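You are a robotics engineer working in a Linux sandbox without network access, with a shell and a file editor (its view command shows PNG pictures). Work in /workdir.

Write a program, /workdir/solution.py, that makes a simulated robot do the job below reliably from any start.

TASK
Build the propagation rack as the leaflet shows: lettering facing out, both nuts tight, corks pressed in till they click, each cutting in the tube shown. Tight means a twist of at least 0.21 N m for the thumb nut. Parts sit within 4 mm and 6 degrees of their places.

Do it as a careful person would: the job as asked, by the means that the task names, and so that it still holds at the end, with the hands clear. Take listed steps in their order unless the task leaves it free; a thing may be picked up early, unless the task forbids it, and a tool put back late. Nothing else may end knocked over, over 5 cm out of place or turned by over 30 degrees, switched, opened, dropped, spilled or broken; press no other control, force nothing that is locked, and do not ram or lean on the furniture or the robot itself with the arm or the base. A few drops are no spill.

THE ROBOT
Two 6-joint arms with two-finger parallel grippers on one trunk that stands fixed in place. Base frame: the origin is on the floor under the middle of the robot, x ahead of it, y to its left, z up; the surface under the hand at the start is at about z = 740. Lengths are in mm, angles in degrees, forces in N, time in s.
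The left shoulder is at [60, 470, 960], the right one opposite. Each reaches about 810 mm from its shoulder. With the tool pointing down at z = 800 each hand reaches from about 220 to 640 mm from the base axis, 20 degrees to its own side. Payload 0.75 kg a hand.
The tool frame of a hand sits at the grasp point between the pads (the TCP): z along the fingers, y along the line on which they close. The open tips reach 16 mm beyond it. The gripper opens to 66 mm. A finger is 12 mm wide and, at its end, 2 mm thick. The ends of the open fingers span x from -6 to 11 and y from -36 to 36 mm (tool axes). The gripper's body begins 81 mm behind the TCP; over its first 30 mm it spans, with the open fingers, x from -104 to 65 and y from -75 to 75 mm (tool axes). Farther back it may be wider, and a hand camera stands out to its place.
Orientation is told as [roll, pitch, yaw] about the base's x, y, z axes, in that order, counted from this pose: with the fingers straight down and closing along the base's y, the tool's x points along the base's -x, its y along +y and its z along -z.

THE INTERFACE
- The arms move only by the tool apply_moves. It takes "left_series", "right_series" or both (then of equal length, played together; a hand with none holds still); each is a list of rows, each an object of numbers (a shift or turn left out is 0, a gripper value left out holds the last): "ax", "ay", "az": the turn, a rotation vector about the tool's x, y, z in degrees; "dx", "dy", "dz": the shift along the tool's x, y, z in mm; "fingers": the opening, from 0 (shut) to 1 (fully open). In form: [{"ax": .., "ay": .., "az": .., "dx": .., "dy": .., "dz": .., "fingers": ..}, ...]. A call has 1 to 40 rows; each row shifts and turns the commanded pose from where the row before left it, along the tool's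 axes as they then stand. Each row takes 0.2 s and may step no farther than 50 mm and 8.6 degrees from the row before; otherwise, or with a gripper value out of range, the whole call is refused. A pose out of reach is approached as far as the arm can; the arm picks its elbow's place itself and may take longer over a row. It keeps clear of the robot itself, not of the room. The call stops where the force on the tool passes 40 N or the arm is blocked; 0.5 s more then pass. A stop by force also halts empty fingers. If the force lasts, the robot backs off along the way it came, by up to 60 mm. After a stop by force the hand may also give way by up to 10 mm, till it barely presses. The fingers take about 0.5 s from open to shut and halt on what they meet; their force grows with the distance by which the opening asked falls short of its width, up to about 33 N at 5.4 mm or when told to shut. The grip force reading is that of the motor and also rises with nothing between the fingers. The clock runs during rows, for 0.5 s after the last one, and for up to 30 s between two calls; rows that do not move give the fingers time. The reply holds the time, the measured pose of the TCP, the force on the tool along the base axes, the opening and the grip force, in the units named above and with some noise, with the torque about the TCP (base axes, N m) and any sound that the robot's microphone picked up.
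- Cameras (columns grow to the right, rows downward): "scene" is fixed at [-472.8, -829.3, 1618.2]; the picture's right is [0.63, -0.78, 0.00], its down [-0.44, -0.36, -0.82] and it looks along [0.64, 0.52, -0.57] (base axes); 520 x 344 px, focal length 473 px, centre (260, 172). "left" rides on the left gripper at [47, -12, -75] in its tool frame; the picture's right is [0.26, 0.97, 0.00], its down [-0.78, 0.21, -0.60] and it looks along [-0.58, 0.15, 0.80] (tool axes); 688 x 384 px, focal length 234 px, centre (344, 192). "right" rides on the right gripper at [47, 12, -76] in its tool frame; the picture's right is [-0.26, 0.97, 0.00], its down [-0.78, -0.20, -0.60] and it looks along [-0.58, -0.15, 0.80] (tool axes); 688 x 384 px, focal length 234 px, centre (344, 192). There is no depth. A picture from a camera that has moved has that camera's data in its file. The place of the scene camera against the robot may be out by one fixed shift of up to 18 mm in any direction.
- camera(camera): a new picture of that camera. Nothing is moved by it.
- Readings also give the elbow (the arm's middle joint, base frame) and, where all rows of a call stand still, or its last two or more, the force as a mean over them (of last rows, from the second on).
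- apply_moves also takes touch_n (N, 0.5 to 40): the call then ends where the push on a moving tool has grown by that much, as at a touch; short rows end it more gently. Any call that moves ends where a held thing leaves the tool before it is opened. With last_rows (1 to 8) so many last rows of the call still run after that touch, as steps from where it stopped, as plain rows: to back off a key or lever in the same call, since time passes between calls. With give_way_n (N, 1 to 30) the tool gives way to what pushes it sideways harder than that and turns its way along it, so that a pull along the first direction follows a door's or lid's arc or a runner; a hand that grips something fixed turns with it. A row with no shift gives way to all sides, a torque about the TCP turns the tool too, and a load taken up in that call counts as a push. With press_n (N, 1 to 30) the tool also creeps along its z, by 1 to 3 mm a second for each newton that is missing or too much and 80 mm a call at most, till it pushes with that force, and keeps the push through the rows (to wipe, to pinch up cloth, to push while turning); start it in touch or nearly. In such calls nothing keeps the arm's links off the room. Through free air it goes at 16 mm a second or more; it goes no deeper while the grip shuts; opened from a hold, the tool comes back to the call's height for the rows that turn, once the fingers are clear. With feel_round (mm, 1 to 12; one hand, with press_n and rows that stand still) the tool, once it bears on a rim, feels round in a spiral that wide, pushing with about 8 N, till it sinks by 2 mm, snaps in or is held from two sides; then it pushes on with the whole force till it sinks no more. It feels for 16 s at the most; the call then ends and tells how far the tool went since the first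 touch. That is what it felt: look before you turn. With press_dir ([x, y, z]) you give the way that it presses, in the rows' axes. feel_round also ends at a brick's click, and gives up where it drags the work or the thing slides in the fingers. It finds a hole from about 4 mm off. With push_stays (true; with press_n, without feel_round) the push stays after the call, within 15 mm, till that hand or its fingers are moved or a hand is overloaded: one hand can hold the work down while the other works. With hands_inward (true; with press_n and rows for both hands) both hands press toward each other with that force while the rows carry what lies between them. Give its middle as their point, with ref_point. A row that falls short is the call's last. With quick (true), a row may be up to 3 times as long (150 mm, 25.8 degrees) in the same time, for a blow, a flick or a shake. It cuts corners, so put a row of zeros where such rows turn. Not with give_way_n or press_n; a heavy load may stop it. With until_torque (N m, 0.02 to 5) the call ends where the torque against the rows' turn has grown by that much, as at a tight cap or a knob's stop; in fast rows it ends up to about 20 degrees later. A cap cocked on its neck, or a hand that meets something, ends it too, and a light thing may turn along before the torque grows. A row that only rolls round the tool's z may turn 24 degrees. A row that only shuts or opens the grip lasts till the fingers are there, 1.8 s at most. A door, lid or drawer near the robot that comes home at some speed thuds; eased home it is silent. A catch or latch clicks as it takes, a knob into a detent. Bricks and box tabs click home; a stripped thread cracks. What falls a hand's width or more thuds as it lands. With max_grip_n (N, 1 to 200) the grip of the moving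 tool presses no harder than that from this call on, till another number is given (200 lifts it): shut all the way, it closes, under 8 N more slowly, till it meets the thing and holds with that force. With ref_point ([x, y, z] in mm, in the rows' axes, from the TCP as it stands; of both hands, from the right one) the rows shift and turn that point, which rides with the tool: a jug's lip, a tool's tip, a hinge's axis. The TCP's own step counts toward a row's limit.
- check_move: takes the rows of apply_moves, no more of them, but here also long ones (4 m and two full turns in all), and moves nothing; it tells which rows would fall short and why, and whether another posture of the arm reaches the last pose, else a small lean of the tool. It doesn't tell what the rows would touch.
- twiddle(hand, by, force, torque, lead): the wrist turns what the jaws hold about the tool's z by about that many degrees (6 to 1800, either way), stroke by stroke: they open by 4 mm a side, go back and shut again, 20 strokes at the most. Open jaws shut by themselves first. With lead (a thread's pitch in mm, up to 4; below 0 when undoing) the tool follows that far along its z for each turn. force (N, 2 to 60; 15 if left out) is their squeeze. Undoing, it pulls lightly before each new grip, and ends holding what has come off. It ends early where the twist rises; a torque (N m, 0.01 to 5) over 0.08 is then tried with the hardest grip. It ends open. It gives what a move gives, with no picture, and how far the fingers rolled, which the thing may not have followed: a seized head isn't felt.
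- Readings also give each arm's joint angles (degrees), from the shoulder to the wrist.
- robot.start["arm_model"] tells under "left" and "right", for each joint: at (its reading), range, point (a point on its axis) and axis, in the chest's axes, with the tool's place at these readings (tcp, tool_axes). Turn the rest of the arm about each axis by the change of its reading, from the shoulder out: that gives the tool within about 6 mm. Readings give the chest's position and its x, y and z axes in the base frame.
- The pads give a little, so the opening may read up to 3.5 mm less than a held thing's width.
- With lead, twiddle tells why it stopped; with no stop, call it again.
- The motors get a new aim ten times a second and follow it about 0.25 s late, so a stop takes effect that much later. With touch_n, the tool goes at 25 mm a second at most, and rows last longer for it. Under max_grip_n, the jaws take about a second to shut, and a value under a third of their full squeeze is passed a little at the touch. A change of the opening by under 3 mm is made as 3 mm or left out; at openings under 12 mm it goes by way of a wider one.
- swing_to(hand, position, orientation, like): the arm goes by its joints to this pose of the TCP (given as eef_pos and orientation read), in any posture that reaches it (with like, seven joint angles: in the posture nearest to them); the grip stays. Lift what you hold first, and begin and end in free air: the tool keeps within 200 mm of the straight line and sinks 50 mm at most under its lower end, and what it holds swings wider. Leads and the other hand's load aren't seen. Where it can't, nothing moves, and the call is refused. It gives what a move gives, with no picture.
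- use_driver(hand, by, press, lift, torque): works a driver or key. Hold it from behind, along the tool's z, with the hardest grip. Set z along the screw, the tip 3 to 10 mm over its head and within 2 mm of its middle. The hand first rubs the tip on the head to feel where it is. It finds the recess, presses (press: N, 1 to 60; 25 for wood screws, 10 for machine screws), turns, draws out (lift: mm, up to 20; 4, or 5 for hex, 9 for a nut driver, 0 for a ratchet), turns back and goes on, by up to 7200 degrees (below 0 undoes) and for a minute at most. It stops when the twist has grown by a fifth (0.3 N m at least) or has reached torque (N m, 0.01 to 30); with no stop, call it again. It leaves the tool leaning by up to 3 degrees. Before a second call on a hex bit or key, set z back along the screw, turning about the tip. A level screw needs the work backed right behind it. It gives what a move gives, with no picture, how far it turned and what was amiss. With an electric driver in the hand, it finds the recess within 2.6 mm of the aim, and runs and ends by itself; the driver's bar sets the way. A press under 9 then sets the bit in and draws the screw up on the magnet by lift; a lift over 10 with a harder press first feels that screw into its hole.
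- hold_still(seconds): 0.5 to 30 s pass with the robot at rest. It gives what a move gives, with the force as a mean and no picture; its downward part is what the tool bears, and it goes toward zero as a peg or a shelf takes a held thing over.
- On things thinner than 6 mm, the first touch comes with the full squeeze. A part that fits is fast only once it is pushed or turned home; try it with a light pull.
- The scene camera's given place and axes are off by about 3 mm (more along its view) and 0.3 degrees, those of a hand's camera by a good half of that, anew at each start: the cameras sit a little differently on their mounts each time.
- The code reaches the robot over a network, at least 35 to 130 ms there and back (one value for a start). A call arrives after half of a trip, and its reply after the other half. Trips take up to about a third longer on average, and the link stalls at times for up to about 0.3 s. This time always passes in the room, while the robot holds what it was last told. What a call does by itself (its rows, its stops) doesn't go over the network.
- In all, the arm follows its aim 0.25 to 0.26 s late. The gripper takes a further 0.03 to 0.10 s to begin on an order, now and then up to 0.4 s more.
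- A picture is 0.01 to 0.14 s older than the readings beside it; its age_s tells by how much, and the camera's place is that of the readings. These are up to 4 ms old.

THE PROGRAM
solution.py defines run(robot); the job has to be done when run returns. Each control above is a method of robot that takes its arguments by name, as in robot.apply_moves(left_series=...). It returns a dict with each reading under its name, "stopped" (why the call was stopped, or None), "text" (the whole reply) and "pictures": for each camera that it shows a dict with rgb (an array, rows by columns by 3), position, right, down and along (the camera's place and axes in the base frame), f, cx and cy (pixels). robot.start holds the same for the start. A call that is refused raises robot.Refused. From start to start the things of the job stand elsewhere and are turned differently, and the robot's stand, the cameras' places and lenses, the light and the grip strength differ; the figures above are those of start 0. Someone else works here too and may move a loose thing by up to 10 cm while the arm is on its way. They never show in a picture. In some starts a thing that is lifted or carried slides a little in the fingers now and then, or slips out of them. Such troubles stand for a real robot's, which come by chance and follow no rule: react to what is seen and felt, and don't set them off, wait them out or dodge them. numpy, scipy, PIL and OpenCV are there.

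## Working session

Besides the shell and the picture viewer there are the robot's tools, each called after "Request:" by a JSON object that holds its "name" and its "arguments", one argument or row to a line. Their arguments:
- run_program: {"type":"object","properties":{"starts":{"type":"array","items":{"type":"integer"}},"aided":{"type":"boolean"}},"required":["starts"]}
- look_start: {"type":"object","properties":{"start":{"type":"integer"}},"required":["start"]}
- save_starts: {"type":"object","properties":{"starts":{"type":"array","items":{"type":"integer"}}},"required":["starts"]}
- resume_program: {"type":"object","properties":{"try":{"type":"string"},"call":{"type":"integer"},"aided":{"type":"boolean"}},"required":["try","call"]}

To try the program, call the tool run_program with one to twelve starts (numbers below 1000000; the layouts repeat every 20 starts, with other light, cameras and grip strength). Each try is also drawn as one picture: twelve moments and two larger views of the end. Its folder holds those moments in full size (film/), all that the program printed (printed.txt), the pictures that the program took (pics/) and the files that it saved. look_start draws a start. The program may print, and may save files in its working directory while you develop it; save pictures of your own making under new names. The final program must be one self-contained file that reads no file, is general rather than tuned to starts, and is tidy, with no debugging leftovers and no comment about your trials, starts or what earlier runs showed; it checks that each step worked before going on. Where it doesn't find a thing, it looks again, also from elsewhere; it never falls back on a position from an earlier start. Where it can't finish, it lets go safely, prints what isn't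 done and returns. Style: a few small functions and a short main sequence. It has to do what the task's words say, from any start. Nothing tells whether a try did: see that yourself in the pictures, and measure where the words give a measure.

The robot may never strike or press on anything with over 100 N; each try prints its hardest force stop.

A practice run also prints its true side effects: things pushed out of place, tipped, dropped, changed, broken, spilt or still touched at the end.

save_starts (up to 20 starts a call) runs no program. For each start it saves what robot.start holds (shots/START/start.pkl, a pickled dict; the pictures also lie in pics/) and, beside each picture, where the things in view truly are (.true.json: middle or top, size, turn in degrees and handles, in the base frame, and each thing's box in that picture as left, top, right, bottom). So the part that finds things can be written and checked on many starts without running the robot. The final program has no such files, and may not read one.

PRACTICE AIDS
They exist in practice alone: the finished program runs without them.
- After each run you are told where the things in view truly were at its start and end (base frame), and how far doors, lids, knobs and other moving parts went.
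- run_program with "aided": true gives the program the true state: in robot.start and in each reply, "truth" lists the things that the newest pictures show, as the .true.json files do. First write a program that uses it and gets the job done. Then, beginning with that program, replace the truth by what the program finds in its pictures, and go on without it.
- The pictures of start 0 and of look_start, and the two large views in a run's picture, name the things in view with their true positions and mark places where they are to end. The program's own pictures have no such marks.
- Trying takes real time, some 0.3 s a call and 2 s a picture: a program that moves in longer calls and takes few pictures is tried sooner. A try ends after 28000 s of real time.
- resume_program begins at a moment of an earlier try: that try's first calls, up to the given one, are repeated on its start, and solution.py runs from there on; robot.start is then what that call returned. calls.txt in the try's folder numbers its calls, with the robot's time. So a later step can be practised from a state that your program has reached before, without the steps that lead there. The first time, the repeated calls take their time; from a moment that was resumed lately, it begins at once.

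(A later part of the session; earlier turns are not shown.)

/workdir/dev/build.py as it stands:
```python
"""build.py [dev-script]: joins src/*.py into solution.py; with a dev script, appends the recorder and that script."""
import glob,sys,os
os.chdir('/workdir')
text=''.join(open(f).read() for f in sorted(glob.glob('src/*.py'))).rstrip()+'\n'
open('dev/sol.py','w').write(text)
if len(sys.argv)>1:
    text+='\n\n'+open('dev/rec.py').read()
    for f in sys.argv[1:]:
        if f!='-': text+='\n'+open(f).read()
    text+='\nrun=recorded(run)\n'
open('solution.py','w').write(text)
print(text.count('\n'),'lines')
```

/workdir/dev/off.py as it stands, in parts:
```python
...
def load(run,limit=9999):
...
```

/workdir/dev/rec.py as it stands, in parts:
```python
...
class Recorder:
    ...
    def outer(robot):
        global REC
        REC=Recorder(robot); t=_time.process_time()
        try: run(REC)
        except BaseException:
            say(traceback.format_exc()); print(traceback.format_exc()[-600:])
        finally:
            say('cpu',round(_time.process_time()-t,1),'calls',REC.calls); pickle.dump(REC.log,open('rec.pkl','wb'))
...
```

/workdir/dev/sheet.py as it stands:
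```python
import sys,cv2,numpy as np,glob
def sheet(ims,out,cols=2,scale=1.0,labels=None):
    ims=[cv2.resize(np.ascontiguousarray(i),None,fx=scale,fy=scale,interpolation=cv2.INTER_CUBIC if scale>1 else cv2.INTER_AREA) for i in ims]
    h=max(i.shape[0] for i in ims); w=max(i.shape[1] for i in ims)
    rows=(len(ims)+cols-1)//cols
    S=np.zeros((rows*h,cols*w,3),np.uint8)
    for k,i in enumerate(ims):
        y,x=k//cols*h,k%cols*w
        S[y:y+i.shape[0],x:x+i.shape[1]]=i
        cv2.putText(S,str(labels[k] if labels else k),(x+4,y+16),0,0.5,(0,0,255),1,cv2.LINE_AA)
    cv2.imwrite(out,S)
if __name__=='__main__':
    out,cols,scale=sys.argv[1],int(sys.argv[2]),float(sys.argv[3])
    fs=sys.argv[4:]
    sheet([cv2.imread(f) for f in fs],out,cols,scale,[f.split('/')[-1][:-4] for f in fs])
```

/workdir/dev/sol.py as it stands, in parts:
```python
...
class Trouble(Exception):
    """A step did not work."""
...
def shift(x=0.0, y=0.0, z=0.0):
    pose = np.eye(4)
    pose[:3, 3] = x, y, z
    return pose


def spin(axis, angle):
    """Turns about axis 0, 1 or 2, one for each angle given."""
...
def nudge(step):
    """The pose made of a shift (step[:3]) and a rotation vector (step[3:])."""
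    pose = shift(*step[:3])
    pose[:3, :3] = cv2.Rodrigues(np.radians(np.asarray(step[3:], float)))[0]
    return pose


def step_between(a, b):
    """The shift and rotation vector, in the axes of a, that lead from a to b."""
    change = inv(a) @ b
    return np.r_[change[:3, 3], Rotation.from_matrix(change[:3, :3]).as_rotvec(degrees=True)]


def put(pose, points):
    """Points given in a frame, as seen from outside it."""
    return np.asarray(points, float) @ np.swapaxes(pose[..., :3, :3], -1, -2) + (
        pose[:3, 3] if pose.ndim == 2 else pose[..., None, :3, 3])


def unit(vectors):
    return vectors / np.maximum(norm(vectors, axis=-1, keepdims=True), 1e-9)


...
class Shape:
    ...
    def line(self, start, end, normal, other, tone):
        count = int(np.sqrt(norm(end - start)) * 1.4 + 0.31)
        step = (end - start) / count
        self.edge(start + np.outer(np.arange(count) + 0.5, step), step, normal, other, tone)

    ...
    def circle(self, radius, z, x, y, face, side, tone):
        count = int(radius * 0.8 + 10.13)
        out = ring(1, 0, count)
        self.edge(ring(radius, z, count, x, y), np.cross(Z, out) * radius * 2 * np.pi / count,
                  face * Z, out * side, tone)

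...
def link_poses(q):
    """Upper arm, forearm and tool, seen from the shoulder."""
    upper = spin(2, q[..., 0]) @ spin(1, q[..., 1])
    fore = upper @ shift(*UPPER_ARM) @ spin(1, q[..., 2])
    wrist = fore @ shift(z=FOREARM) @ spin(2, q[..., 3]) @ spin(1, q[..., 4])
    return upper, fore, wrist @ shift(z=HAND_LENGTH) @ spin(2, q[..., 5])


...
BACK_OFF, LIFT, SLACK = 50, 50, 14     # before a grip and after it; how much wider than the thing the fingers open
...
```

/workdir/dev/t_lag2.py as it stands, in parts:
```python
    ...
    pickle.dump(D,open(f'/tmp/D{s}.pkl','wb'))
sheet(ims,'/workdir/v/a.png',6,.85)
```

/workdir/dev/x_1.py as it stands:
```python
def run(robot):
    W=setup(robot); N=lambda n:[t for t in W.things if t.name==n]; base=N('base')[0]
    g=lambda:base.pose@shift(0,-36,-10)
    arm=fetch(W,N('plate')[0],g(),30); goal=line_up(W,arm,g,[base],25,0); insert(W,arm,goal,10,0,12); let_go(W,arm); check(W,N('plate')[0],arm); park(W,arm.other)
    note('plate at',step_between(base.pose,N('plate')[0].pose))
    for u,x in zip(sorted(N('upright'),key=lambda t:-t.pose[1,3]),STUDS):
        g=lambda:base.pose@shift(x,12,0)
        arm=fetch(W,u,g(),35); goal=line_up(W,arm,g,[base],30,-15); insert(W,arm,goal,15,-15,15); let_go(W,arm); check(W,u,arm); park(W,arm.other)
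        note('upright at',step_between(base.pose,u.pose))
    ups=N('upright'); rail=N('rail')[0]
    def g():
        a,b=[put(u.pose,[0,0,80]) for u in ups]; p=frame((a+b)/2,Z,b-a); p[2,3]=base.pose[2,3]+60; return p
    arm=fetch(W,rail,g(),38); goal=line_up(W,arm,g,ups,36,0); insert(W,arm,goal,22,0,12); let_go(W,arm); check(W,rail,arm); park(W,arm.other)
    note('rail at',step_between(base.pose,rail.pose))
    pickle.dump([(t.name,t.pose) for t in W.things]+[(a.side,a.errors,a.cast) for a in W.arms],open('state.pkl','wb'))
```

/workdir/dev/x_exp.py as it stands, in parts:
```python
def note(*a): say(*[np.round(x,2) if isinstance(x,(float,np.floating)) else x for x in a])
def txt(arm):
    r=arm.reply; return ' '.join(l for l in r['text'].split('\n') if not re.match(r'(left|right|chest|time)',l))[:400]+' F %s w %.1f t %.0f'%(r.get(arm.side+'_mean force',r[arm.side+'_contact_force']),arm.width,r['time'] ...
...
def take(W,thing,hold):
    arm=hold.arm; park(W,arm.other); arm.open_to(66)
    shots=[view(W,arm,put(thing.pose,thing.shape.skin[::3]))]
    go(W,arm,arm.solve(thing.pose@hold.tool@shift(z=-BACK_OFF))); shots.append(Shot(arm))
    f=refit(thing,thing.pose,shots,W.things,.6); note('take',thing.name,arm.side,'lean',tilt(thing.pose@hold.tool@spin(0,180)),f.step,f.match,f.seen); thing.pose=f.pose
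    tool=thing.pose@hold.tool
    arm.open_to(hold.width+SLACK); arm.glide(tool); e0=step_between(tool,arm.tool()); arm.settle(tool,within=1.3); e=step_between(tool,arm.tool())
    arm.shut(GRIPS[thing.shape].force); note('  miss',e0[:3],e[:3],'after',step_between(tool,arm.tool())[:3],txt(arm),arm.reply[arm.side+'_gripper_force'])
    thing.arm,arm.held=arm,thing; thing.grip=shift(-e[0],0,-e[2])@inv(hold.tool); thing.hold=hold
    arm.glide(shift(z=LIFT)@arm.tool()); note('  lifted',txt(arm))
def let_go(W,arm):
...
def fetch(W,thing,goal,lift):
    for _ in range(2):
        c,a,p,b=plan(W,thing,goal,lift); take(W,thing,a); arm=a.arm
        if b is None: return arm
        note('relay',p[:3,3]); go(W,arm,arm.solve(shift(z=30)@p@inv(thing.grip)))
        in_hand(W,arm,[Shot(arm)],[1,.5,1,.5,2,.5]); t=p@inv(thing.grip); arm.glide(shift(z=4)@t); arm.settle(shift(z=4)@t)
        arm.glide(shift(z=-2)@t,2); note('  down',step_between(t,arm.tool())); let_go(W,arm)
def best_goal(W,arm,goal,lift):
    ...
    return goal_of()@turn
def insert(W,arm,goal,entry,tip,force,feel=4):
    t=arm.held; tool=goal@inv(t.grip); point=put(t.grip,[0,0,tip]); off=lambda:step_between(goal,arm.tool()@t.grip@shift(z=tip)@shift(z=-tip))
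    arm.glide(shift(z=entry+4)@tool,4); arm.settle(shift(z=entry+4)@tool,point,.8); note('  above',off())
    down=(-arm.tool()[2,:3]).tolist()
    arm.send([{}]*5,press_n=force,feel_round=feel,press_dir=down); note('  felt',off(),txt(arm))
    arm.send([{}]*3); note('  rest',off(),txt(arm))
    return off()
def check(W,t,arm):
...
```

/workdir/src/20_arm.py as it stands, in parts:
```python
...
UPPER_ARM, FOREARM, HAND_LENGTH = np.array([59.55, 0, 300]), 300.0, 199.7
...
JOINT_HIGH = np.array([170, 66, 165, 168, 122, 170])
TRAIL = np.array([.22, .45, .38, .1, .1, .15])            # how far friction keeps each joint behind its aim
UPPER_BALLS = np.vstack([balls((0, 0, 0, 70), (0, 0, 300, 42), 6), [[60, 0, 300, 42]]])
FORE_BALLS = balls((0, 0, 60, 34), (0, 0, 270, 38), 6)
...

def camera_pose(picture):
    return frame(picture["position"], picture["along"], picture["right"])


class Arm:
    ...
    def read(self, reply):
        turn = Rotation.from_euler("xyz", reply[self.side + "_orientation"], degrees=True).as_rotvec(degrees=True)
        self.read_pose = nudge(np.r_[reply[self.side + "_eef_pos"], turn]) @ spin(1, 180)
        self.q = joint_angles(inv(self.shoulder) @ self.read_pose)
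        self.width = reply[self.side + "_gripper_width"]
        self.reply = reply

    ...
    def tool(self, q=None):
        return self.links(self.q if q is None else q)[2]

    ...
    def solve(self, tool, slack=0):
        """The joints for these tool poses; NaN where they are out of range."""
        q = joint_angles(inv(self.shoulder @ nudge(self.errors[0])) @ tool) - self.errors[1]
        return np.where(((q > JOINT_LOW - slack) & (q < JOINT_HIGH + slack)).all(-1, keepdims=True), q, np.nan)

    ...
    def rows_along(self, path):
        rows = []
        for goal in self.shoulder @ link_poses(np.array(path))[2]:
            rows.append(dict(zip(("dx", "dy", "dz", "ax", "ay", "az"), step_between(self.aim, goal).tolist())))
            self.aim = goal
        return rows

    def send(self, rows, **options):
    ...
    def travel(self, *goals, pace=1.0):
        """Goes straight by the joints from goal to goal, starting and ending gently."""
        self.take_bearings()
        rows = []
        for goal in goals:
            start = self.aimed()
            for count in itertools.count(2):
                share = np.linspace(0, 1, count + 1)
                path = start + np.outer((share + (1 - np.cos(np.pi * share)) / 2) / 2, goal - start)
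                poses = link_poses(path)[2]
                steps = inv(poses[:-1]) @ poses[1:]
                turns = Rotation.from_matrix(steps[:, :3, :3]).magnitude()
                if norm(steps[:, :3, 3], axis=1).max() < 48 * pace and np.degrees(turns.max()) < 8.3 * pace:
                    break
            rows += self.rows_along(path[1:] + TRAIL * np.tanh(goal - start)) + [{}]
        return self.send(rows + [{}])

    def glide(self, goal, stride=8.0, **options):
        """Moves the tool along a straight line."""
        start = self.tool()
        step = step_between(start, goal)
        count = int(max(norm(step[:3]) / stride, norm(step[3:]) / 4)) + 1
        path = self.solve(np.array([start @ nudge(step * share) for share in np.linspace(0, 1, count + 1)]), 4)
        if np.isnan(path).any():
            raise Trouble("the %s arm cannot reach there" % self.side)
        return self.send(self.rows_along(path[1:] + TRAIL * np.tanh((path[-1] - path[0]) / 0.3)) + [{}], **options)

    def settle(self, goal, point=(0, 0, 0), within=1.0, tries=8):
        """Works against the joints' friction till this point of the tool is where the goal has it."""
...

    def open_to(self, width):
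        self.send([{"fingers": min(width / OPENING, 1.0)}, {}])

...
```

Request:
{"name": "run_program", "arguments": {
  "starts": [0,27,45]
}}

```text
start 0: the program ran to its end; ended at 406 s after 212 calls; force stops 0; side effects: none; picture: runs/013_start0/film.png
truly, at the start (base frame, mm): rack base middle [401.0, -90.0, 753.0], turned -86.0 degrees; rack rail middle [258.0, -56.0, 746.0], turned -96.0 degrees; name plate middle [285.0, 255.0, 770.0], turned -90.0 degrees; rack upright middle [445.0, 305.0, 798.0], turned -90.0 degrees; rack upright middle [445.0, 205.0, 798.0], turned -90.0 degrees; rooting tube middle [306.0, -325.0, 804.0], turned -90.0 degrees; green cutting middle [426.0, -437.0, 845.0], turned -90.0 degrees; rooting tube middle [306.0, -381.0, 804.0], turned -90.0 degrees; pink cutting middle [425.0, -325.0, 845.0], turned -90.0 degrees; rooting tube middle [306.0, -437.0, 804.0], turned -90.0 degrees; white cutting middle [426.0, -493.0, 845.0], turned -90.0 degrees; rooting tube middle [307.0, -493.0, 804.0], turned -90.0 degrees; purple cutting middle [425.0, -381.0, 845.0], turned -90.0 degrees; thumb nut middle [388.0, 263.0, 757.0], turned -88.0 degrees; thumb nut middle [268.0, 181.0, 757.0], turned -69.0 degrees; bored cork middle [335.0, 336.0, 760.0], turned -90.0 degrees
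truly, at the end (base frame, mm): rack base middle [401.0, -90.0, 753.0], turned -86.0 degrees; rack rail middle [258.0, -56.0, 746.0], turned -96.0 degrees; name plate middle [285.0, 255.0, 770.0], turned -90.0 degrees; rack upright middle [445.0, 305.0, 798.0], turned -90.0 degrees; rack upright middle [445.0, 205.0, 798.0], turned -90.0 degrees; rooting tube middle [306.0, -325.0, 804.0], turned -90.0 degrees; green cutting middle [426.0, -437.0, 845.0], turned -90.0 degrees; rooting tube middle [306.0, -381.0, 804.0], turned -90.0 degrees; pink cutting middle [425.0, -325.0, 845.0], turned -90.0 degrees; rooting tube middle [306.0, -437.0, 804.0], turned -90.0 degrees; white cutting middle [426.0, -493.0, 845.0], turned -90.0 degrees; rooting tube middle [307.0, -493.0, 804.0], turned -90.0 degrees; purple cutting middle [425.0, -381.0, 845.0], turned -90.0 degrees; thumb nut middle [388.0, 263.0, 757.0], turned -88.0 degrees; thumb nut middle [268.0, 181.0, 757.0], turned -69.0 degrees; bored cork middle [335.0, 336.0, 760.0], turned -90.0 degrees

start 27: the program ran to its end; ended at 391 s after 212 calls; force stops 0; side effects: none; picture: runs/013_start27/film.png
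truly, at the start (base frame, mm): rack base middle [397.0, -58.0, 753.0], turned -93.0 degrees; rack rail middle [271.0, -88.0, 746.0], turned -85.0 degrees; name plate middle [285.0, 255.0, 770.0], turned -90.0 degrees; rack upright middle [445.0, 305.0, 798.0], turned -90.0 degrees; rack upright middle [445.0, 205.0, 798.0], turned -90.0 degrees; rooting tube middle [279.0, -320.0, 804.0], turned -88.0 degrees; green cutting middle [403.0, -427.0, 845.0], turned -88.0 degrees; rooting tube middle [281.0, -376.0, 804.0], turned -88.0 degrees; pink cutting middle [399.0, -315.0, 845.0], turned -88.0 degrees; rooting tube middle [283.0, -432.0, 804.0], turned -88.0 degrees; white cutting middle [405.0, -483.0, 845.0], turned -88.0 degrees; rooting tube middle [286.0, -488.0, 804.0], turned -88.0 degrees; purple cutting middle [401.0, -371.0, 845.0], turned -88.0 degrees; thumb nut middle [380.0, 262.0, 757.0], turned 93.0 degrees; thumb nut middle [393.0, 182.0, 757.0], turned -102.0 degrees; bored cork middle [335.0, 336.0, 760.0], turned -90.0 degrees
truly, at the end (base frame, mm): rack base middle [397.0, -58.0, 753.0], turned -93.0 degrees; rack rail middle [271.0, -88.0, 746.0], turned -85.0 degrees; name plate middle [285.0, 255.0, 770.0], turned -90.0 degrees; rack upright middle [445.0, 305.0, 798.0], turned -90.0 degrees; rack upright middle [445.0, 205.0, 798.0], turned -90.0 degrees; rooting tube middle [279.0, -320.0, 804.0], turned -88.0 degrees; green cutting middle [403.0, -427.0, 845.0], turned -88.0 degrees; rooting tube middle [281.0, -376.0, 804.0], turned -88.0 degrees; pink cutting middle [399.0, -315.0, 845.0], turned -88.0 degrees; rooting tube middle [283.0, -432.0, 804.0], turned -88.0 degrees; white cutting middle [405.0, -483.0, 845.0],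 turned -88.0 degrees; purple cutting middle [401.0, -371.0, 845.0], turned -88.0 degrees; thumb nut middle [380.0, 262.0, 757.0], turned 93.0 degrees; thumb nut middle [393.0, 182.0, 757.0], turned -102.0 degrees; bored cork middle [335.0, 336.0, 760.0], turned -90.0 degrees; bored cork middle [335.0, 282.0, 760.0], turned -90.0 degrees

start 45: the program ran to its end; ended at 420 s after 212 calls; force stops 0; side effects: none; picture: runs/013_start45/film.png
truly, at the start (base frame, mm): rack base middle [423.0, -73.0, 753.0], turned -84.0 degrees; rack rail middle [259.0, -100.0, 746.0], turned -86.0 degrees; name plate middle [285.0, 255.0, 770.0], turned -90.0 degrees; rack upright middle [445.0, 305.0, 798.0], turned -90.0 degrees; rack upright middle [445.0, 205.0, 798.0], turned -90.0 degrees; rooting tube middle [315.0, -318.0, 804.0], turned -89.0 degrees; green cutting middle [437.0, -426.0, 845.0], turned -89.0 degrees; rooting tube middle [316.0, -374.0, 804.0], turned -89.0 degrees; pink cutting middle [434.0, -314.0, 845.0], turned -89.0 degrees; rooting tube middle [318.0, -430.0, 804.0], turned -89.0 degrees; white cutting middle [439.0, -482.0, 845.0], turned -89.0 degrees; rooting tube middle [319.0, -486.0, 804.0], turned -89.0 degrees; purple cutting middle [436.0, -370.0, 845.0], turned -89.0 degrees; thumb nut middle [388.0, 300.0, 757.0], turned -90.0 degrees; thumb nut middle [384.0, 376.0, 750.0], turned 176.0 degrees; bored cork middle [335.0, 336.0, 760.0], turned -90.0 degrees
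truly, at the end (base frame, mm): rack base middle [423.0, -73.0, 753.0], turned -84.0 degrees; rack rail middle [259.0, -100.0, 746.0], turned -86.0 degrees; name plate middle [285.0, 255.0, 770.0], turned -90.0 degrees; rack upright middle [445.0, 305.0, 798.0], turned -90.0 degrees; rack upright middle [445.0, 205.0, 798.0], turned -90.0 degrees; rooting tube middle [315.0, -318.0, 804.0], turned -89.0 degrees; green cutting middle [437.0, -426.0, 845.0], turned -89.0 degrees; rooting tube middle [316.0, -374.0, 804.0], turned -89.0 degrees; pink cutting middle [434.0, -314.0, 845.0], turned -89.0 degrees; rooting tube middle [318.0, -430.0, 804.0], turned -89.0 degrees; white cutting middle [439.0, -482.0, 845.0], turned -89.0 degrees; rooting tube middle [319.0, -486.0, 804.0], turned -89.0 degrees; purple cutting middle [436.0, -370.0, 845.0], turned -89.0 degrees; thumb nut middle [388.0, 300.0, 757.0], turned -90.0 degrees; thumb nut middle [384.0, 376.0, 750.0], turned 176.0 degrees; bored cork middle [335.0, 336.0, 760.0], turned -90.0 degrees
```

```bash
cd /workdir && cat > dev/t_lag4.py <<'E'
from off import *
def lever(q):
    u,f,t=link_poses(q); e=f[:,:3,3]; w=put(t,[[0,0,-200]])[:,0]; h=put(t,[[0,0,-110]])[:,0]
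    ax=[np.tile(Z,(len(q),1)),u[:,:3,1],u[:,:3,1],f[:,:3,2],(t@spin(2,-q[:,5]))[:,:3,1],t[:,:3,2]]; org=[0*e,0*e,e,w,w,w]
    cam=put(t,[[-30,0,-110]])[:,0]
    pts=[(e*.6,.8,1),((e+w)/2,.8,2),(cam,1.2,5)]
    return np.array([sum(m*(np.cross(p-o,-Z)*a).sum(1) for p,m,upto in pts if j<=upto) for j,(a,o) in enumerate(zip(ax,org))]).T/1000
ims=[]
for f in sorted(glob.glob('/workdir/runs/013_*/D.pkl')):
    s,k,q0,q,aim=map(np.array,zip(*pickle.load(open(f,'rb')))); T=lever(q)
    for side in(1,-1):
        out=''
        for j in range(6):
            m=(s==side)&(abs(q-q0)[:,j]>.7); sg=np.sign(q-q0)[m,j]; t=T[m,j]
            A=np.c_[sg,t] if j not in(1,2) else np.c_[sg,t,sg*abs(t)]
            y=(aim-q)[m,j]; c=np.linalg.lstsq(A,y,rcond=1e-3)[0]; out+=' |%s %.2f'%(c,(A@c-y).std())
            if side==1 and j<5:
                im=np.full((240,300,3),255,'u1'); cv2.line(im,(0,90),(300,90),(200,)*3)
                for a,b,g,kk in zip(t,y,sg,k[m]): cv2.circle(im,(int(50+a*170),int(90-b*50)),2,(0,0,255) if g>0 else (255,0,0),-1 if kk else 1)
                ims.append(im)
        print(f[18:26],side,out.replace('  ',' '))
sheet(ims,'/workdir/v/a.png',5,1)
E
cd dev; python3 t_lag4.py
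```

```text
start0/D 1  |[0.33 0. ] 0.17 |[ 0.14 -1.12 0.65] 0.42 |[ 0.71 -1.17 -0.5 ] 0.57 |[ 0.09 -4.68] 0.28 |[ 0.12 -2.23] 0.32 |[ 0.29 -7.36] 0.34
start0/D -1  |[0.31 0. ] 0.14 |[ 0.2 -1.09 0.5 ] 0.24 |[ 0.3 -1.45 0.3 ] 0.39 |[ 0.14 -3.29] 0.25 |[ 0.13 -0.71] 0.27 |[0.27 2.42] 0.32
start27/ 1  |[0.34 0. ] 0.19 |[ 0.3 -1.19 0.36] 0.32 |[ 2.21 -1.19 -3.64] 0.63 |[ 0.16 -5.02] 0.37 |[ 0.12 -2.5 ] 0.37 |[ 0.26 -12.66] 0.45
start27/ -1  |[0.31 0. ] 0.14 |[ 0.16 -1.09 0.58] 0.19 |[ 0.66 -1.52 -0.32] 0.36 |[ 0.15 -3.01] 0.27 |[0.14 0.61] 0.28 |[ 0.28 -3.15] 0.34
start45/ 1  |[0.26 0. ] 0.13 |[ 0.11 -1.13 0.64] 0.17 |[-0.35 -1.38 1.54] 0.34 |[ 0.07 -4.38] 0.33 |[ 0.11 -1.58] 0.24 |[ 0.23 -14.04] 0.40
start45/ -1  |[0.28 0. ] 0.12 |[ 0.15 -1.09 0.6 ] 0.13 |[-0.04 -1.48 1. ] 0.24 |[ 0.11 -3.66] 0.27 |[ 0.12 -0.82] 0.21 |[ 0.25 -2.26] 0.31
```

View /workdir/v/a.png

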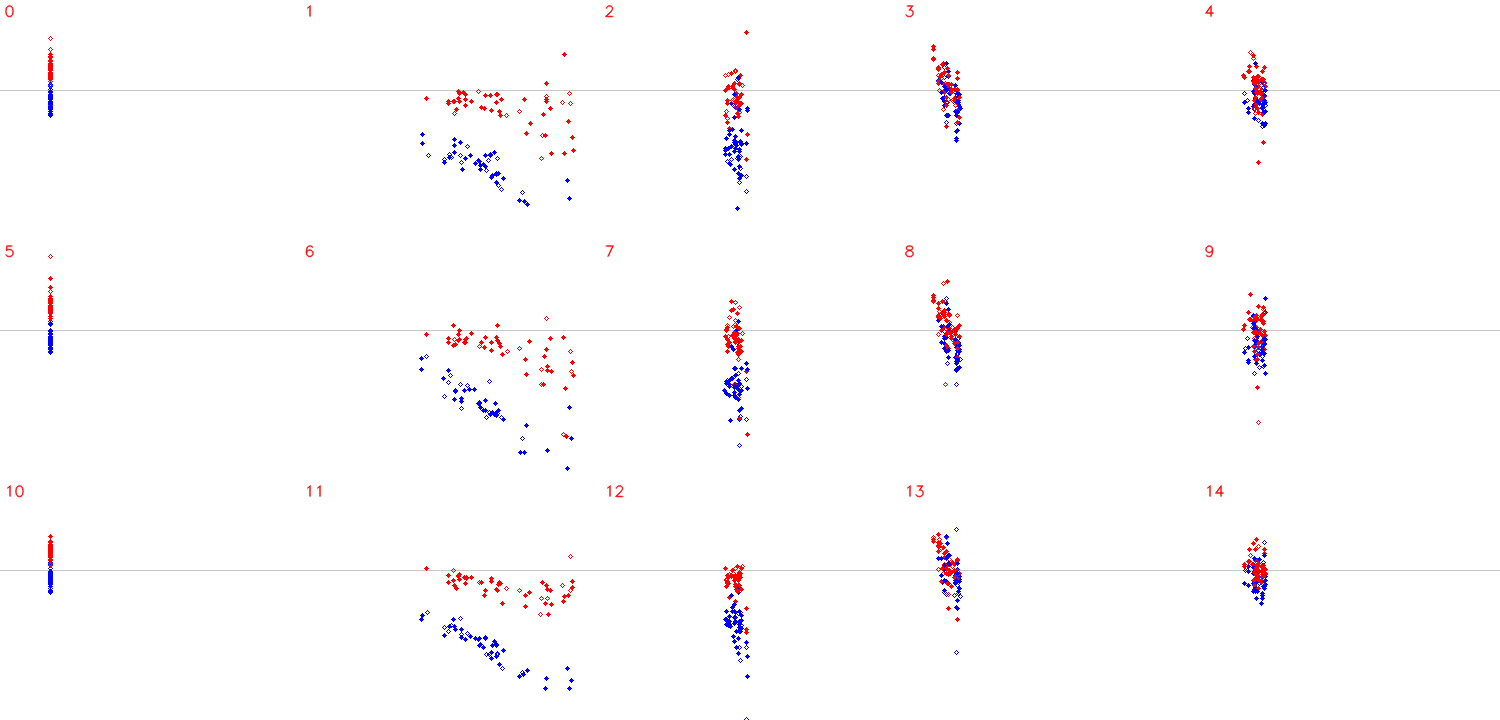

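```bash
cd /workdir && cat > dev/t_lag5.py <<'E'
from off import *
D=sum([pickle.load(open(f,'rb')) for f in sorted(glob.glob('/workdir/runs/013_*/D.pkl'))],[])
s,k,q0,q,aim=map(np.array,zip(*D)); lag=aim-q; dq=q-q0; sg=np.tanh(dq/.3)
u,f,t=link_poses(q); w=put(t,[[0,0,-200]])[:,0]; r=norm(w[:,:2],axis=1)/600; ok=aim[:,2]>26
up=t[:,2,:3]
ax=[f[:,:3,2],(t@spin(2,-q[:,5]))[:,:3,1],t[:,:3,2]]
tor=lambda j,v:(np.cross(v,-Z)*ax[j-3]).sum(1)
F={0:[sg[:,0]],1:[r,r*sg[:,1]],2:[np.ones(len(r)),sg[:,2]]}
for j in(3,4,5): F[j]=[tor(j,t[:,:3,2]),tor(j,t[:,:3,0]),sg[:,j]]
res=np.zeros_like(lag)
for j in range(6):
    A=np.array(F[j]).T; c=np.linalg.lstsq(A[ok],lag[ok,j],rcond=1e-4)[0]; res[:,j]=lag[:,j]-A@c; print(j,c,res[ok,j].std().round(2))
print(np.corrcoef(res[ok].T)); print(np.array([[np.corrcoef(res[ok,j],sg[ok,i])[0,1] for i in range(6)] for j in range(6)]))
print('auto',[np.corrcoef(res[1:,j][k[1:]==1],res[:-1,j][k[1:]==1])[0,1].round(2) for j in range(6)])
E=np.array([step_between(a,b) for a,b in zip(link_poses(q)[2],link_poses(q+res)[2])]); print('cart',E[ok].std(0), 'far',E[ok&(q[:,2]<45)].std(0))
E
cd dev; python3 t_lag5.py
```

```text
0 [0.31] 0.16
1 [-1.39  0.92] 0.24
2 [-0.71  0.47] 0.38
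3 [-0.6  -0.    0.12] 0.31
4 [-0.31 -0.06  0.12] 0.26
5 [0.   0.15 0.27] 0.38
[[ 1.    0.05  0.02 -0.44 -0.1   0.58]
 [ 0.05  1.   -0.76 -0.05  0.5   0.05]
 [ 0.02 -0.76  1.    0.03 -0.75 -0.01]
 [-0.44 -0.05  0.03  1.    0.01 -0.85]
 [-0.1   0.5  -0.75  0.01  1.   -0.05]
 [ 0.58  0.05 -0.01 -0.85 -0.05  1.  ]]
[[-0.01 -0.07  0.06  0.02 -0.06 -0.05]
 [ 0.03  0.02 -0.05 -0.08  0.09  0.1 ]
 [ 0.01  0.01  0.    0.04 -0.07  0.01]
 [-0.07 -0.01 -0.01  0.    0.03 -0.05]
 [-0.   -0.02  0.   -0.04  0.    0.  ]
 [ 0.03 -0.03  0.04 -0.08 -0.04  0.01]]
auto [np.float64(0.33), np.float64(0.22), np.float64(0.24), np.float64(0.19), np.float64(0.22), np.float64(0.25)]
cart [1.26 1.04 1.16 0.15 0.17 0.18] far [2.2  1.26 1.47 0.17 0.25 0.16]
```

```bash
cd /workdir && cat >> dev/t_lag5.py <<'E'
P0=link_poses(q0)[2][:,:3,3]; P=link_poses(q)[2][:,:3,3]; A=link_poses(aim)[2][:,:3,3]; Ew=link_poses(q+res)[2][:,:3,3]-P
m=ok&(q[:,2]>45); d=unit(P-P0)
print('world std',Ew[m].std(0),'along motion',(Ew*d).sum(1)[m].mean(),[(Ew*d).sum(1)[m&(k==i)].std() for i in(0,1)])
from scipy.stats import kurtosis
print('kurt',kurtosis(Ew[m]),kurtosis(res[m]))
for a in range(3):
    per=np.arange(.5,12,.001); z=abs(np.exp(2j*np.pi*A[m&(s==1),a][None]/per[:,None])@Ew[m&(s==1),a])/(m&(s==1)).sum(); print(a,per[z.argmax()],z.max().round(2),np.median(z).round(2))
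for a in range(6):
    per=np.arange(.05,6,.0002); z=abs(np.exp(2j*np.pi*aim[m&(s==1),a][None]/per[:,None])@res[m&(s==1),a])/(m&(s==1)).sum(); print('j',a,per[z.argmax()],z.max().round(2),np.median(z).round(2))
n=len(D)//3
for i in range(3):
  for sd in (1,-1):
    mm=m&(np.arange(len(D))//n==i)&(s==sd); print(i,sd,'mean',Ew[mm].mean(0),'std',Ew[mm].std(0),'first/second half',Ew[mm][:30].mean(0),Ew[mm][-30:].mean(0))
E
cd dev; python3 t_lag5.py | tail -17; grep -n -i -E "noise|toler" ../runs/013_start0/calls.txt | head -3; head -c 600 ../runs/013_start0/calls.txt
```

```text
world std [1.09 0.93 1.23] along motion -0.08977391590737072 [np.float64(1.4353855593840184), np.float64(0.9112644707178553)]
kurt [2.82 1.37 5.65] [4.71 5.91 2.79 5.71 0.25 4.68]
0 0.546 0.24 0.09
1 1.399000000000001 0.21 0.08
2 3.983000000000003 0.29 0.09
j 0 1.7785999999999895 0.06 0.01
j 1 0.29239999999999855 0.04 0.02
j 2 1.6445999999999903 0.08 0.02
j 3 0.35359999999999814 0.07 0.02
j 4 2.074599999999988 0.07 0.01
j 5 2.1189999999999873 0.1 0.03
0 1 mean [ 0.25  0.48 -0.16] std [1.07 1.04 1.29] first/second half [ 0.18  0.27 -0.4 ] [0.23 0.29 0.08]
0 -1 mean [-0.42  0.27 -0.01] std [1.   0.98 0.99] first/second half [-0.37  0.07 -0.41] [-0.07  0.22  0.21]
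1 1 mean [ 0.68  0.47 -0.34] std [1.25 1.08 1.43] first/second half [ 0.2   0.26 -0.48] [ 0.96  0.25 -0.76]
1 -1 mean [-0.1   0.06  0.2 ] std [0.94 0.88 1.28] first/second half [-0.63  0.04 -0.01] [ 0.21 -0.06  0.41]
2 1 mean [ 0.36  0.33 -0.13] std [1.02 0.8  1.26] first/second half [ 0.08  0.3  -0.37] [ 0.46  0.1  -0.03]
2 -1 mean [-0.23  0.31 -0.02] std [0.87 0.69 1.03] first/second half [-0.46  0.3  -0.17] [0.28 0.22 0.03]
1 0.8 s swing_to
2 2.8 s apply_moves
3 3.6 s swing_to
4 7.0 s apply_moves
5 8.7 s apply_moves
6 10.3 s apply_moves
7 11.9 s apply_moves
8 15.1 s apply_moves
9 16.7 s apply_moves
10 18.3 s apply_moves
11 19.9 s apply_moves
12 23.9 s apply_moves
13 25.5 s apply_moves
14 27.1 s apply_moves
15 28.7 s apply_moves
16 33.0 s apply_moves
17 34.6 s apply_moves
18 36.2 s apply_moves
19 37.8 s apply_moves
20 39.6 s apply_moves
21 41.2 s apply_moves
22 42.8 s apply_moves
23 44.5 s apply_moves
24 47.1 s apply_moves
25 48.7 s apply_moves
26 50.3 s apply_moves
27 51.9 s apply_moves
28 53.7 s apply_moves
29 5
```

```bash
cd /workdir
python3 - <<'E'
p='src/20_arm.py'; s=open(p).read()
s=s.replace("TRAIL = np.array([.22, .45, .38, .1, .1, .15])            # how far friction keeps each joint behind its aim\n","")
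s=s.replace('''def camera_pose(''','''def lead(q, way):
    """How far the joints' aims must lead, against gravity and friction, when they turn that way."""
    reach = norm(put(link_poses(q)[1], [0, 0, FOREARM])[:2]) / 600
    fore, roll, bend = np.radians([q[1] + q[2], q[3], q[4]])
    sag = [0, -1.39 * reach, -.71, .6 * np.sin(fore) * np.sin(bend) * np.sin(roll),
           -.31 * (np.cos(fore) * np.sin(bend) + np.sin(fore) * np.cos(bend) * np.cos(roll)), 0]
    return sag + np.tanh(way / 0.25) * [.31, .92 * reach, .47, .12, .12, .27]


def camera_pose(''')
s=s.replace("self.rows_along(path[1:] + TRAIL * np.tanh(goal - start)) + [{}]","self.rows_along(path[1:] + lead(goal, goal - start)) + [{}]")
a=s.index("    def glide("); b=s.index("    def open_to")
s=s[:a]+'''    def glide(self, goal, stride=8.0, start=None, way=None):
        """Moves the tool along a straight line."""
        start = self.tool() if start is None else start
        step = step_between(start, goal)
        count = int(max(norm(step[:3]) / stride, norm(step[3:]) / 4)) + 1
        path = self.solve(np.array([start @ nudge(step * share) for share in np.linspace(0, 1, count + 1)]), 4)
        if np.isnan(path).any():
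            raise Trouble("the %s arm cannot reach there" % self.side)
        turns = np.diff(path, axis=0) * count if way is None else [way] * count
        return self.send(self.rows_along([q + lead(q, turn) for q, turn in zip(path[1:], turns)]) + [{}])

    def approach(self, goal, line, stops, point=(0, 0, 0), breadth=15.0):
        """Comes to the goal along a line, pausing at these distances from it.  The large joints never turn
        back, since their friction would throw the tool aside: the wrist brings the point back to the line."""
        across, wrist = np.eye(3) - np.outer(line, line), put(goal, [0, 0, -HAND_LENGTH])
        effect = np.vstack([across @ np.cross(np.eye(3), put(goal, point) - wrist).T, breadth * line, 30 * across])
        way, fix = np.nan_to_num(self.solve(goal, 4) - self.q), np.zeros(6)
        for left in stops:
            back = shift(*-left * line)
            self.glide(back @ shift(*wrist) @ nudge(fix) @ shift(*-wrist) @ goal, way=way)
            miss = put(self.tool(), point) - put(back @ goal, point)
            twist = np.radians(goal[:3, :3] @ step_between(goal, self.tool())[3:]) @ line
            turn = np.linalg.lstsq(effect, -np.r_[across @ miss, breadth * twist, 0, 0, 0], rcond=None)[0]
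            fix += 0.8 * np.r_[-miss - np.cross(turn, put(goal, point) - wrist), np.degrees(turn)]
            note("    stop", left, miss, np.degrees(twist))

'''+s[b:]
open(p,'w').write(s)
p='dev/x_exp.py'; s=open(p).read()
s=s.replace("arm.glide(tool); e0=step_between(tool,arm.tool()); arm.settle(tool,within=1.3); e=step_between(tool,arm.tool())","arm.approach(tool,tool[:3,2],(14,6,0)); e0=e=step_between(tool,arm.tool())")
s=s.replace("note('  miss',e0[:3],e[:3],","note('  miss',e[:3],")
s=s.replace("    arm.glide(shift(z=LIFT)@arm.tool()); note('  lifted',txt(arm))","    t=shift(z=LIFT)@arm.tool(); arm.glide(t); note('  lifted',(arm.tool()-t)[:3,3],txt(arm))")
s=s.replace("arm.glide(shift(z=4)@t); arm.settle(shift(z=4)@t)\n        arm.glide(shift(z=-2)@t,2);","arm.approach(t,-Z,(10,4,-1.5));")
s=s.replace("def insert(W,arm,goal,entry,tip,force,feel=4):","def insert(W,arm,goal,entry,tip,force,feel=4,breadth=15):")
s=s.replace("arm.glide(shift(z=entry+4)@tool,4); arm.settle(shift(z=entry+4)@tool,point,.8);","arm.approach(shift(z=entry)@tool,-Z,(10,7,5,3,1.5),point,breadth);")
s=s.replace("    arm.send([{}]*3); note('  rest',off(),txt(arm))\n","")
open(p,'w').write(s)
p='dev/x_1.py'; s=open(p).read()
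s=s.replace("(0,-36,-10)","(0,-36,-16)").replace("[base],25,0); insert(W,arm,goal,10,0,12)","[base],36,0); insert(W,arm,goal,16,0,12,3,40)").replace("[base],30,-15)","[base],35,-15)").replace("ups,36,0); insert(W,arm,goal,22,0,12)","ups,42,0); insert(W,arm,goal,22,0,12,3,145)")
open(p,'w').write(s)
E
python3 dev/build.py dev/x_exp.py dev/x_1.py
```

```text
1295 lines
```

Request:
{"name": "run_program", "arguments": {
  "starts": [0,7],
  "aided": true
}}

```text
start 0: the program ran to its end; ended at 156 s after 82 calls; force stops 2, the hardest at 52 N; side effects: none; picture: runs/014_start0/film.png
truly, at the start (base frame, mm): rack base middle [401.0, -90.0, 753.0], turned -86.0 degrees; rack rail middle [258.0, -56.0, 746.0], turned -96.0 degrees; name plate middle [285.0, 255.0, 770.0], turned -90.0 degrees; rack upright middle [445.0, 305.0, 798.0], turned -90.0 degrees; rack upright middle [445.0, 205.0, 798.0], turned -90.0 degrees; rooting tube middle [306.0, -325.0, 804.0], turned -90.0 degrees; green cutting middle [426.0, -437.0, 845.0], turned -90.0 degrees; rooting tube middle [306.0, -381.0, 804.0], turned -90.0 degrees; pink cutting middle [425.0, -325.0, 845.0], turned -90.0 degrees; rooting tube middle [306.0, -437.0, 804.0], turned -90.0 degrees; white cutting middle [426.0, -493.0, 845.0], turned -90.0 degrees; rooting tube middle [307.0, -493.0, 804.0], turned -90.0 degrees; purple cutting middle [425.0, -381.0, 845.0], turned -90.0 degrees; thumb nut middle [388.0, 263.0, 757.0], turned -88.0 degrees; thumb nut middle [268.0, 181.0, 757.0], turned -69.0 degrees; bored cork middle [335.0, 336.0, 760.0], turned -90.0 degrees
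truly, at the end (base frame, mm): rack base middle [409.0, -73.0, 753.0], turned -90.0 degrees; rack rail middle [258.0, -56.0, 746.0], turned -96.0 degrees; name plate middle [290.0, 245.0, 770.0], turned -89.0 degrees; rack upright middle [449.0, 298.0, 798.0], turned -89.0 degrees; rack upright middle [450.0, 198.0, 798.0], turned -89.0 degrees; rooting tube middle [306.0, -325.0, 804.0], turned -90.0 degrees; green cutting middle [426.0, -437.0, 845.0], turned -90.0 degrees; rooting tube middle [306.0, -381.0, 804.0], turned -90.0 degrees; pink cutting middle [425.0, -325.0, 845.0], turned -90.0 degrees; rooting tube middle [306.0, -437.0, 804.0], turned -90.0 degrees; white cutting middle [426.0, -493.0, 845.0], turned -90.0 degrees; rooting tube middle [307.0, -493.0, 804.0], turned -90.0 degrees; purple cutting middle [425.0, -381.0, 845.0], turned -90.0 degrees; thumb nut middle [392.0, 255.0, 757.0], turned -88.0 degrees; thumb nut middle [274.0, 171.0, 757.0], turned -68.0 degrees; bored cork middle [338.0, 327.0, 760.0], turned -89.0 degrees
e],36,0); insert(W,arm,goal,16,0,12,3,40); let_go(W,arm); check(W,N('plate')[0],arm); park(W,arm.other)
                                                                                                                          ~~~~~^^^^^^^^^^^^^^^^^^^^^
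  File "solution.py", line 1277, in check
    shots=[Shot(arm),Shot(arm.other)]; f=refit(t,t.pose,shots,W.things,.6); t.pose=f.pose; note('  check',f.step,f.match,f.seen); return f
                                                                                                          ^^^^^^
AttributeError: 'Fit' object has no attribute 'step'

start 7: the program ran to its end; ended at 326 s after 177 calls; force stops 0; side effects: pr rail is still touched; picture: runs/014_start7/film.png
truly, at the start (base frame, mm): rack base middle [397.0, -58.0, 753.0], turned -93.0 degrees; rack rail middle [271.0, -88.0, 746.0], turned -85.0 degrees; name plate middle [285.0, 255.0, 770.0], turned -90.0 degrees; rack upright middle [445.0, 305.0, 798.0], turned -90.0 degrees; rack upright middle [445.0, 205.0, 798.0], turned -90.0 degrees; rooting tube middle [279.0, -320.0, 804.0], turned -88.0 degrees; green cutting middle [403.0, -427.0, 845.0], turned -88.0 degrees; rooting tube middle [281.0, -376.0, 804.0], turned -88.0 degrees; pink cutting middle [399.0, -315.0, 845.0], turned -88.0 degrees; rooting tube middle [283.0, -432.0, 804.0], turned -88.0 degrees; white cutting middle [405.0, -483.0, 845.0], turned -88.0 degrees; rooting tube middle [286.0, -488.0, 804.0], turned -88.0 degrees; purple cutting middle [401.0, -371.0, 845.0], turned -88.0 degrees; thumb nut middle [380.0, 262.0, 757.0], turned 93.0 degrees; thumb nut middle [393.0, 182.0, 757.0], turned -102.0 degrees; bored cork middle [335.0, 336.0, 760.0], turned -90.0 degrees
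truly, at the end (base frame, mm): rack base middle [397.0, -58.0, 753.0], turned -93.0 degrees; rack rail middle [408.0, -59.0, 872.0], turned -93.0 degrees; name plate middle [362.0, -56.0, 772.0], turned -93.0 degrees; rack upright middle [416.0, 86.0, 800.0], turned -93.0 degrees; rack upright middle [399.0, -252.0, 767.0], turned -93.0 degrees; rooting tube middle [279.0, -320.0, 804.0], turned -88.0 degrees; green cutting middle [403.0, -427.0, 845.0], turned -88.0 degrees; rooting tube middle [281.0, -376.0, 804.0], turned -88.0 degrees; pink cutting middle [399.0, -315.0, 845.0], turned -88.0 degrees; rooting tube middle [283.0, -432.0, 804.0], turned -88.0 degrees; white cutting middle [405.0, -483.0, 845.0], turned -88.0 degrees; rooting tube middle [286.0, -488.0, 804.0], turned -88.0 degrees; purple cutting middle [401.0, -371.0, 845.0], turned -88.0 degrees; thumb nut middle [380.0, 262.0, 757.0], turned 94.0 degrees; thumb nut middle [393.0, 182.0, 757.0], turned -101.0 degrees; bored cork middle [334.0, 336.0, 760.0], turned -90.0 degrees
last):
  File "solution.py", line 1190, in outer
    try: run(REC)
         ~~~^^^^^
  File "solution.py", line 1291, in run
    arm=fetch(W,rail,g(),38); goal=line_up(W,arm,g,ups,42,0); insert(W,arm,goal,22,0,12,3,145); let_go(W,arm); check(W,rail,arm); park(W,arm.other)
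                                   ~~~~~~~^^^^^^^^^^^^^^^^^^
  File "solution.py", line 1264, in line_up
    f=refit(h,h.pose,shots,W.things,.5); note('  host',h.name,f.step,f.match,f.seen); h.pose=f.pose
                                                              ^^^^^^
AttributeError: 'Fit' object has no attribute 'step'
```

```bash
cd /workdir && cat runs/014_start0/out.txt | sed 's/  */ /g; s/\[ /[/g'; grep -E "above|felt| at " runs/014_start7/out.txt | sed 's/  */ /g; s/\[ /[/g'
```

```text
take plate left lean 29.79 [0.01 0.38 -0.14 -0.04 0.12 -0.31] 0.38 104.39
 stop 14 [7.28 -1.05 7.56] 0.26
 stop 6 [10.23 0.7 14.93] 0.44
 stop 0 [13.18 -1.09 20.25] 0.27
 miss [-11.13 12.82 -17.23] after [-10.64 12.6 -17.23] stops so far: 2, the hardest at 52 N F [-1.69, 0.68, 1.25] w 0.0 t 108 23.1
 lifted [3.98 -1.01 2.73] stops so far: 2, the hardest at 52 N F [-0.3, 0.7, -6.3] w 0.0 t 110
 host base [-0.19 0.26 0.13 0.03 0.1 0.04] 0.86 296.32
 anchor [-0.33 -0.21 0.03 0.01 -0. -0.01] 0.81 106.24
 anchor [0.23 -0.13 0.29 -0.02 0. 0. ] 0.9 190.91
 in hand [0.15 -0.59 0.01 -0.02 -0.05 -0.1 ] 0.08 112.34 doubt [1.05 0.44 1.34 0.67 1.85 0.6 ]
 stop 10 [-1.66 -1. -1.39] 0.21
 stop 7 [-1.08 -0.35 0.71] 0.31
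 stop 5 [0.28 0.75 -1.09] -0.05
 stop 3 [1.28 -0.07 0.67] -0.25
 stop 1.5 [0.1 -0.97 0.29] -0.03
 above [0.91 -0.06 17.79 0.33 -0.17 0.03]
 felt [2.28 -2.5 -30.09 -1.26 -1.65 -4.43] the left tool went since the first touch: [0.0, -0.1, 0.1] stops so far: 2, the hardest at 52 N F [-5.41, 0.73, 9.62] w 0.0 t 146
Traceback (most recent call last):
 File "solution.py", line 1190, in outer
 try: run(REC)
 ~~~^^^^^
 File "solution.py", line 1282, in run
 arm=fetch(W,N('plate')[0],g(),30); goal=line_up(W,arm,g,[base],36,0); insert(W,arm,goal,16,0,12,3,40); let_go(W,arm); check(W,N('plate')[0],arm); park(W,arm.other)
 ~~~~~^^^^^^^^^^^^^^^^^^^^^
 File "solution.py", line 1277, in check
 shots=[Shot(arm),Shot(arm.other)]; f=refit(t,t.pose,shots,W.things,.6); t.pose=f.pose; note(' check',f.step,f.match,f.seen); return f
 ^^^^^^
AttributeError: 'Fit' object has no attribute 'step'

cpu 6.2 calls 82
 above [-1.95 -1.34 16.34 -0.46 0.64 0.01]
 felt [0.64 0.06 0.13 0.81 -1.8 -1.02] the left tool went since the first touch: [-1.0, 1.1, -0.5] F [-2.46, 1.72, 9.74] w 3.7 t 136
plate at [0.07 -34.98 -15.56 -1.31 -0.35 0.06]
 above [-1.81 -1.96 14.54 -0.37 0.32 -0.03]
 felt [1.61 1.34 -0.5 -0.06 0.72 -0.13] the left tool went since the first touch: [2.6, -3.5, -14.8] stopped in row 5 (left hand): it sank and bears again, or is held from two sides; the commanded pose is now the measured one F [-5.13, 6.33, 9.35] w 42.9 t 184
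upright at [-144.23 12.58 -0.06 0.19 -0.73 0.08]
 above [0.22 0.43 16.53 0.08 0.04 -0.04]
 felt [-1.89 -1.01 13.94 0.26 1.23 -0.8 ] the right tool went since the first touch: [1.0, -1.6, -0.4] F [-2.27, -2.27, 10.13] w 42.9 t 285
upright at [147.52 12.74 14.78 -2.63 0.6 179.64]
```

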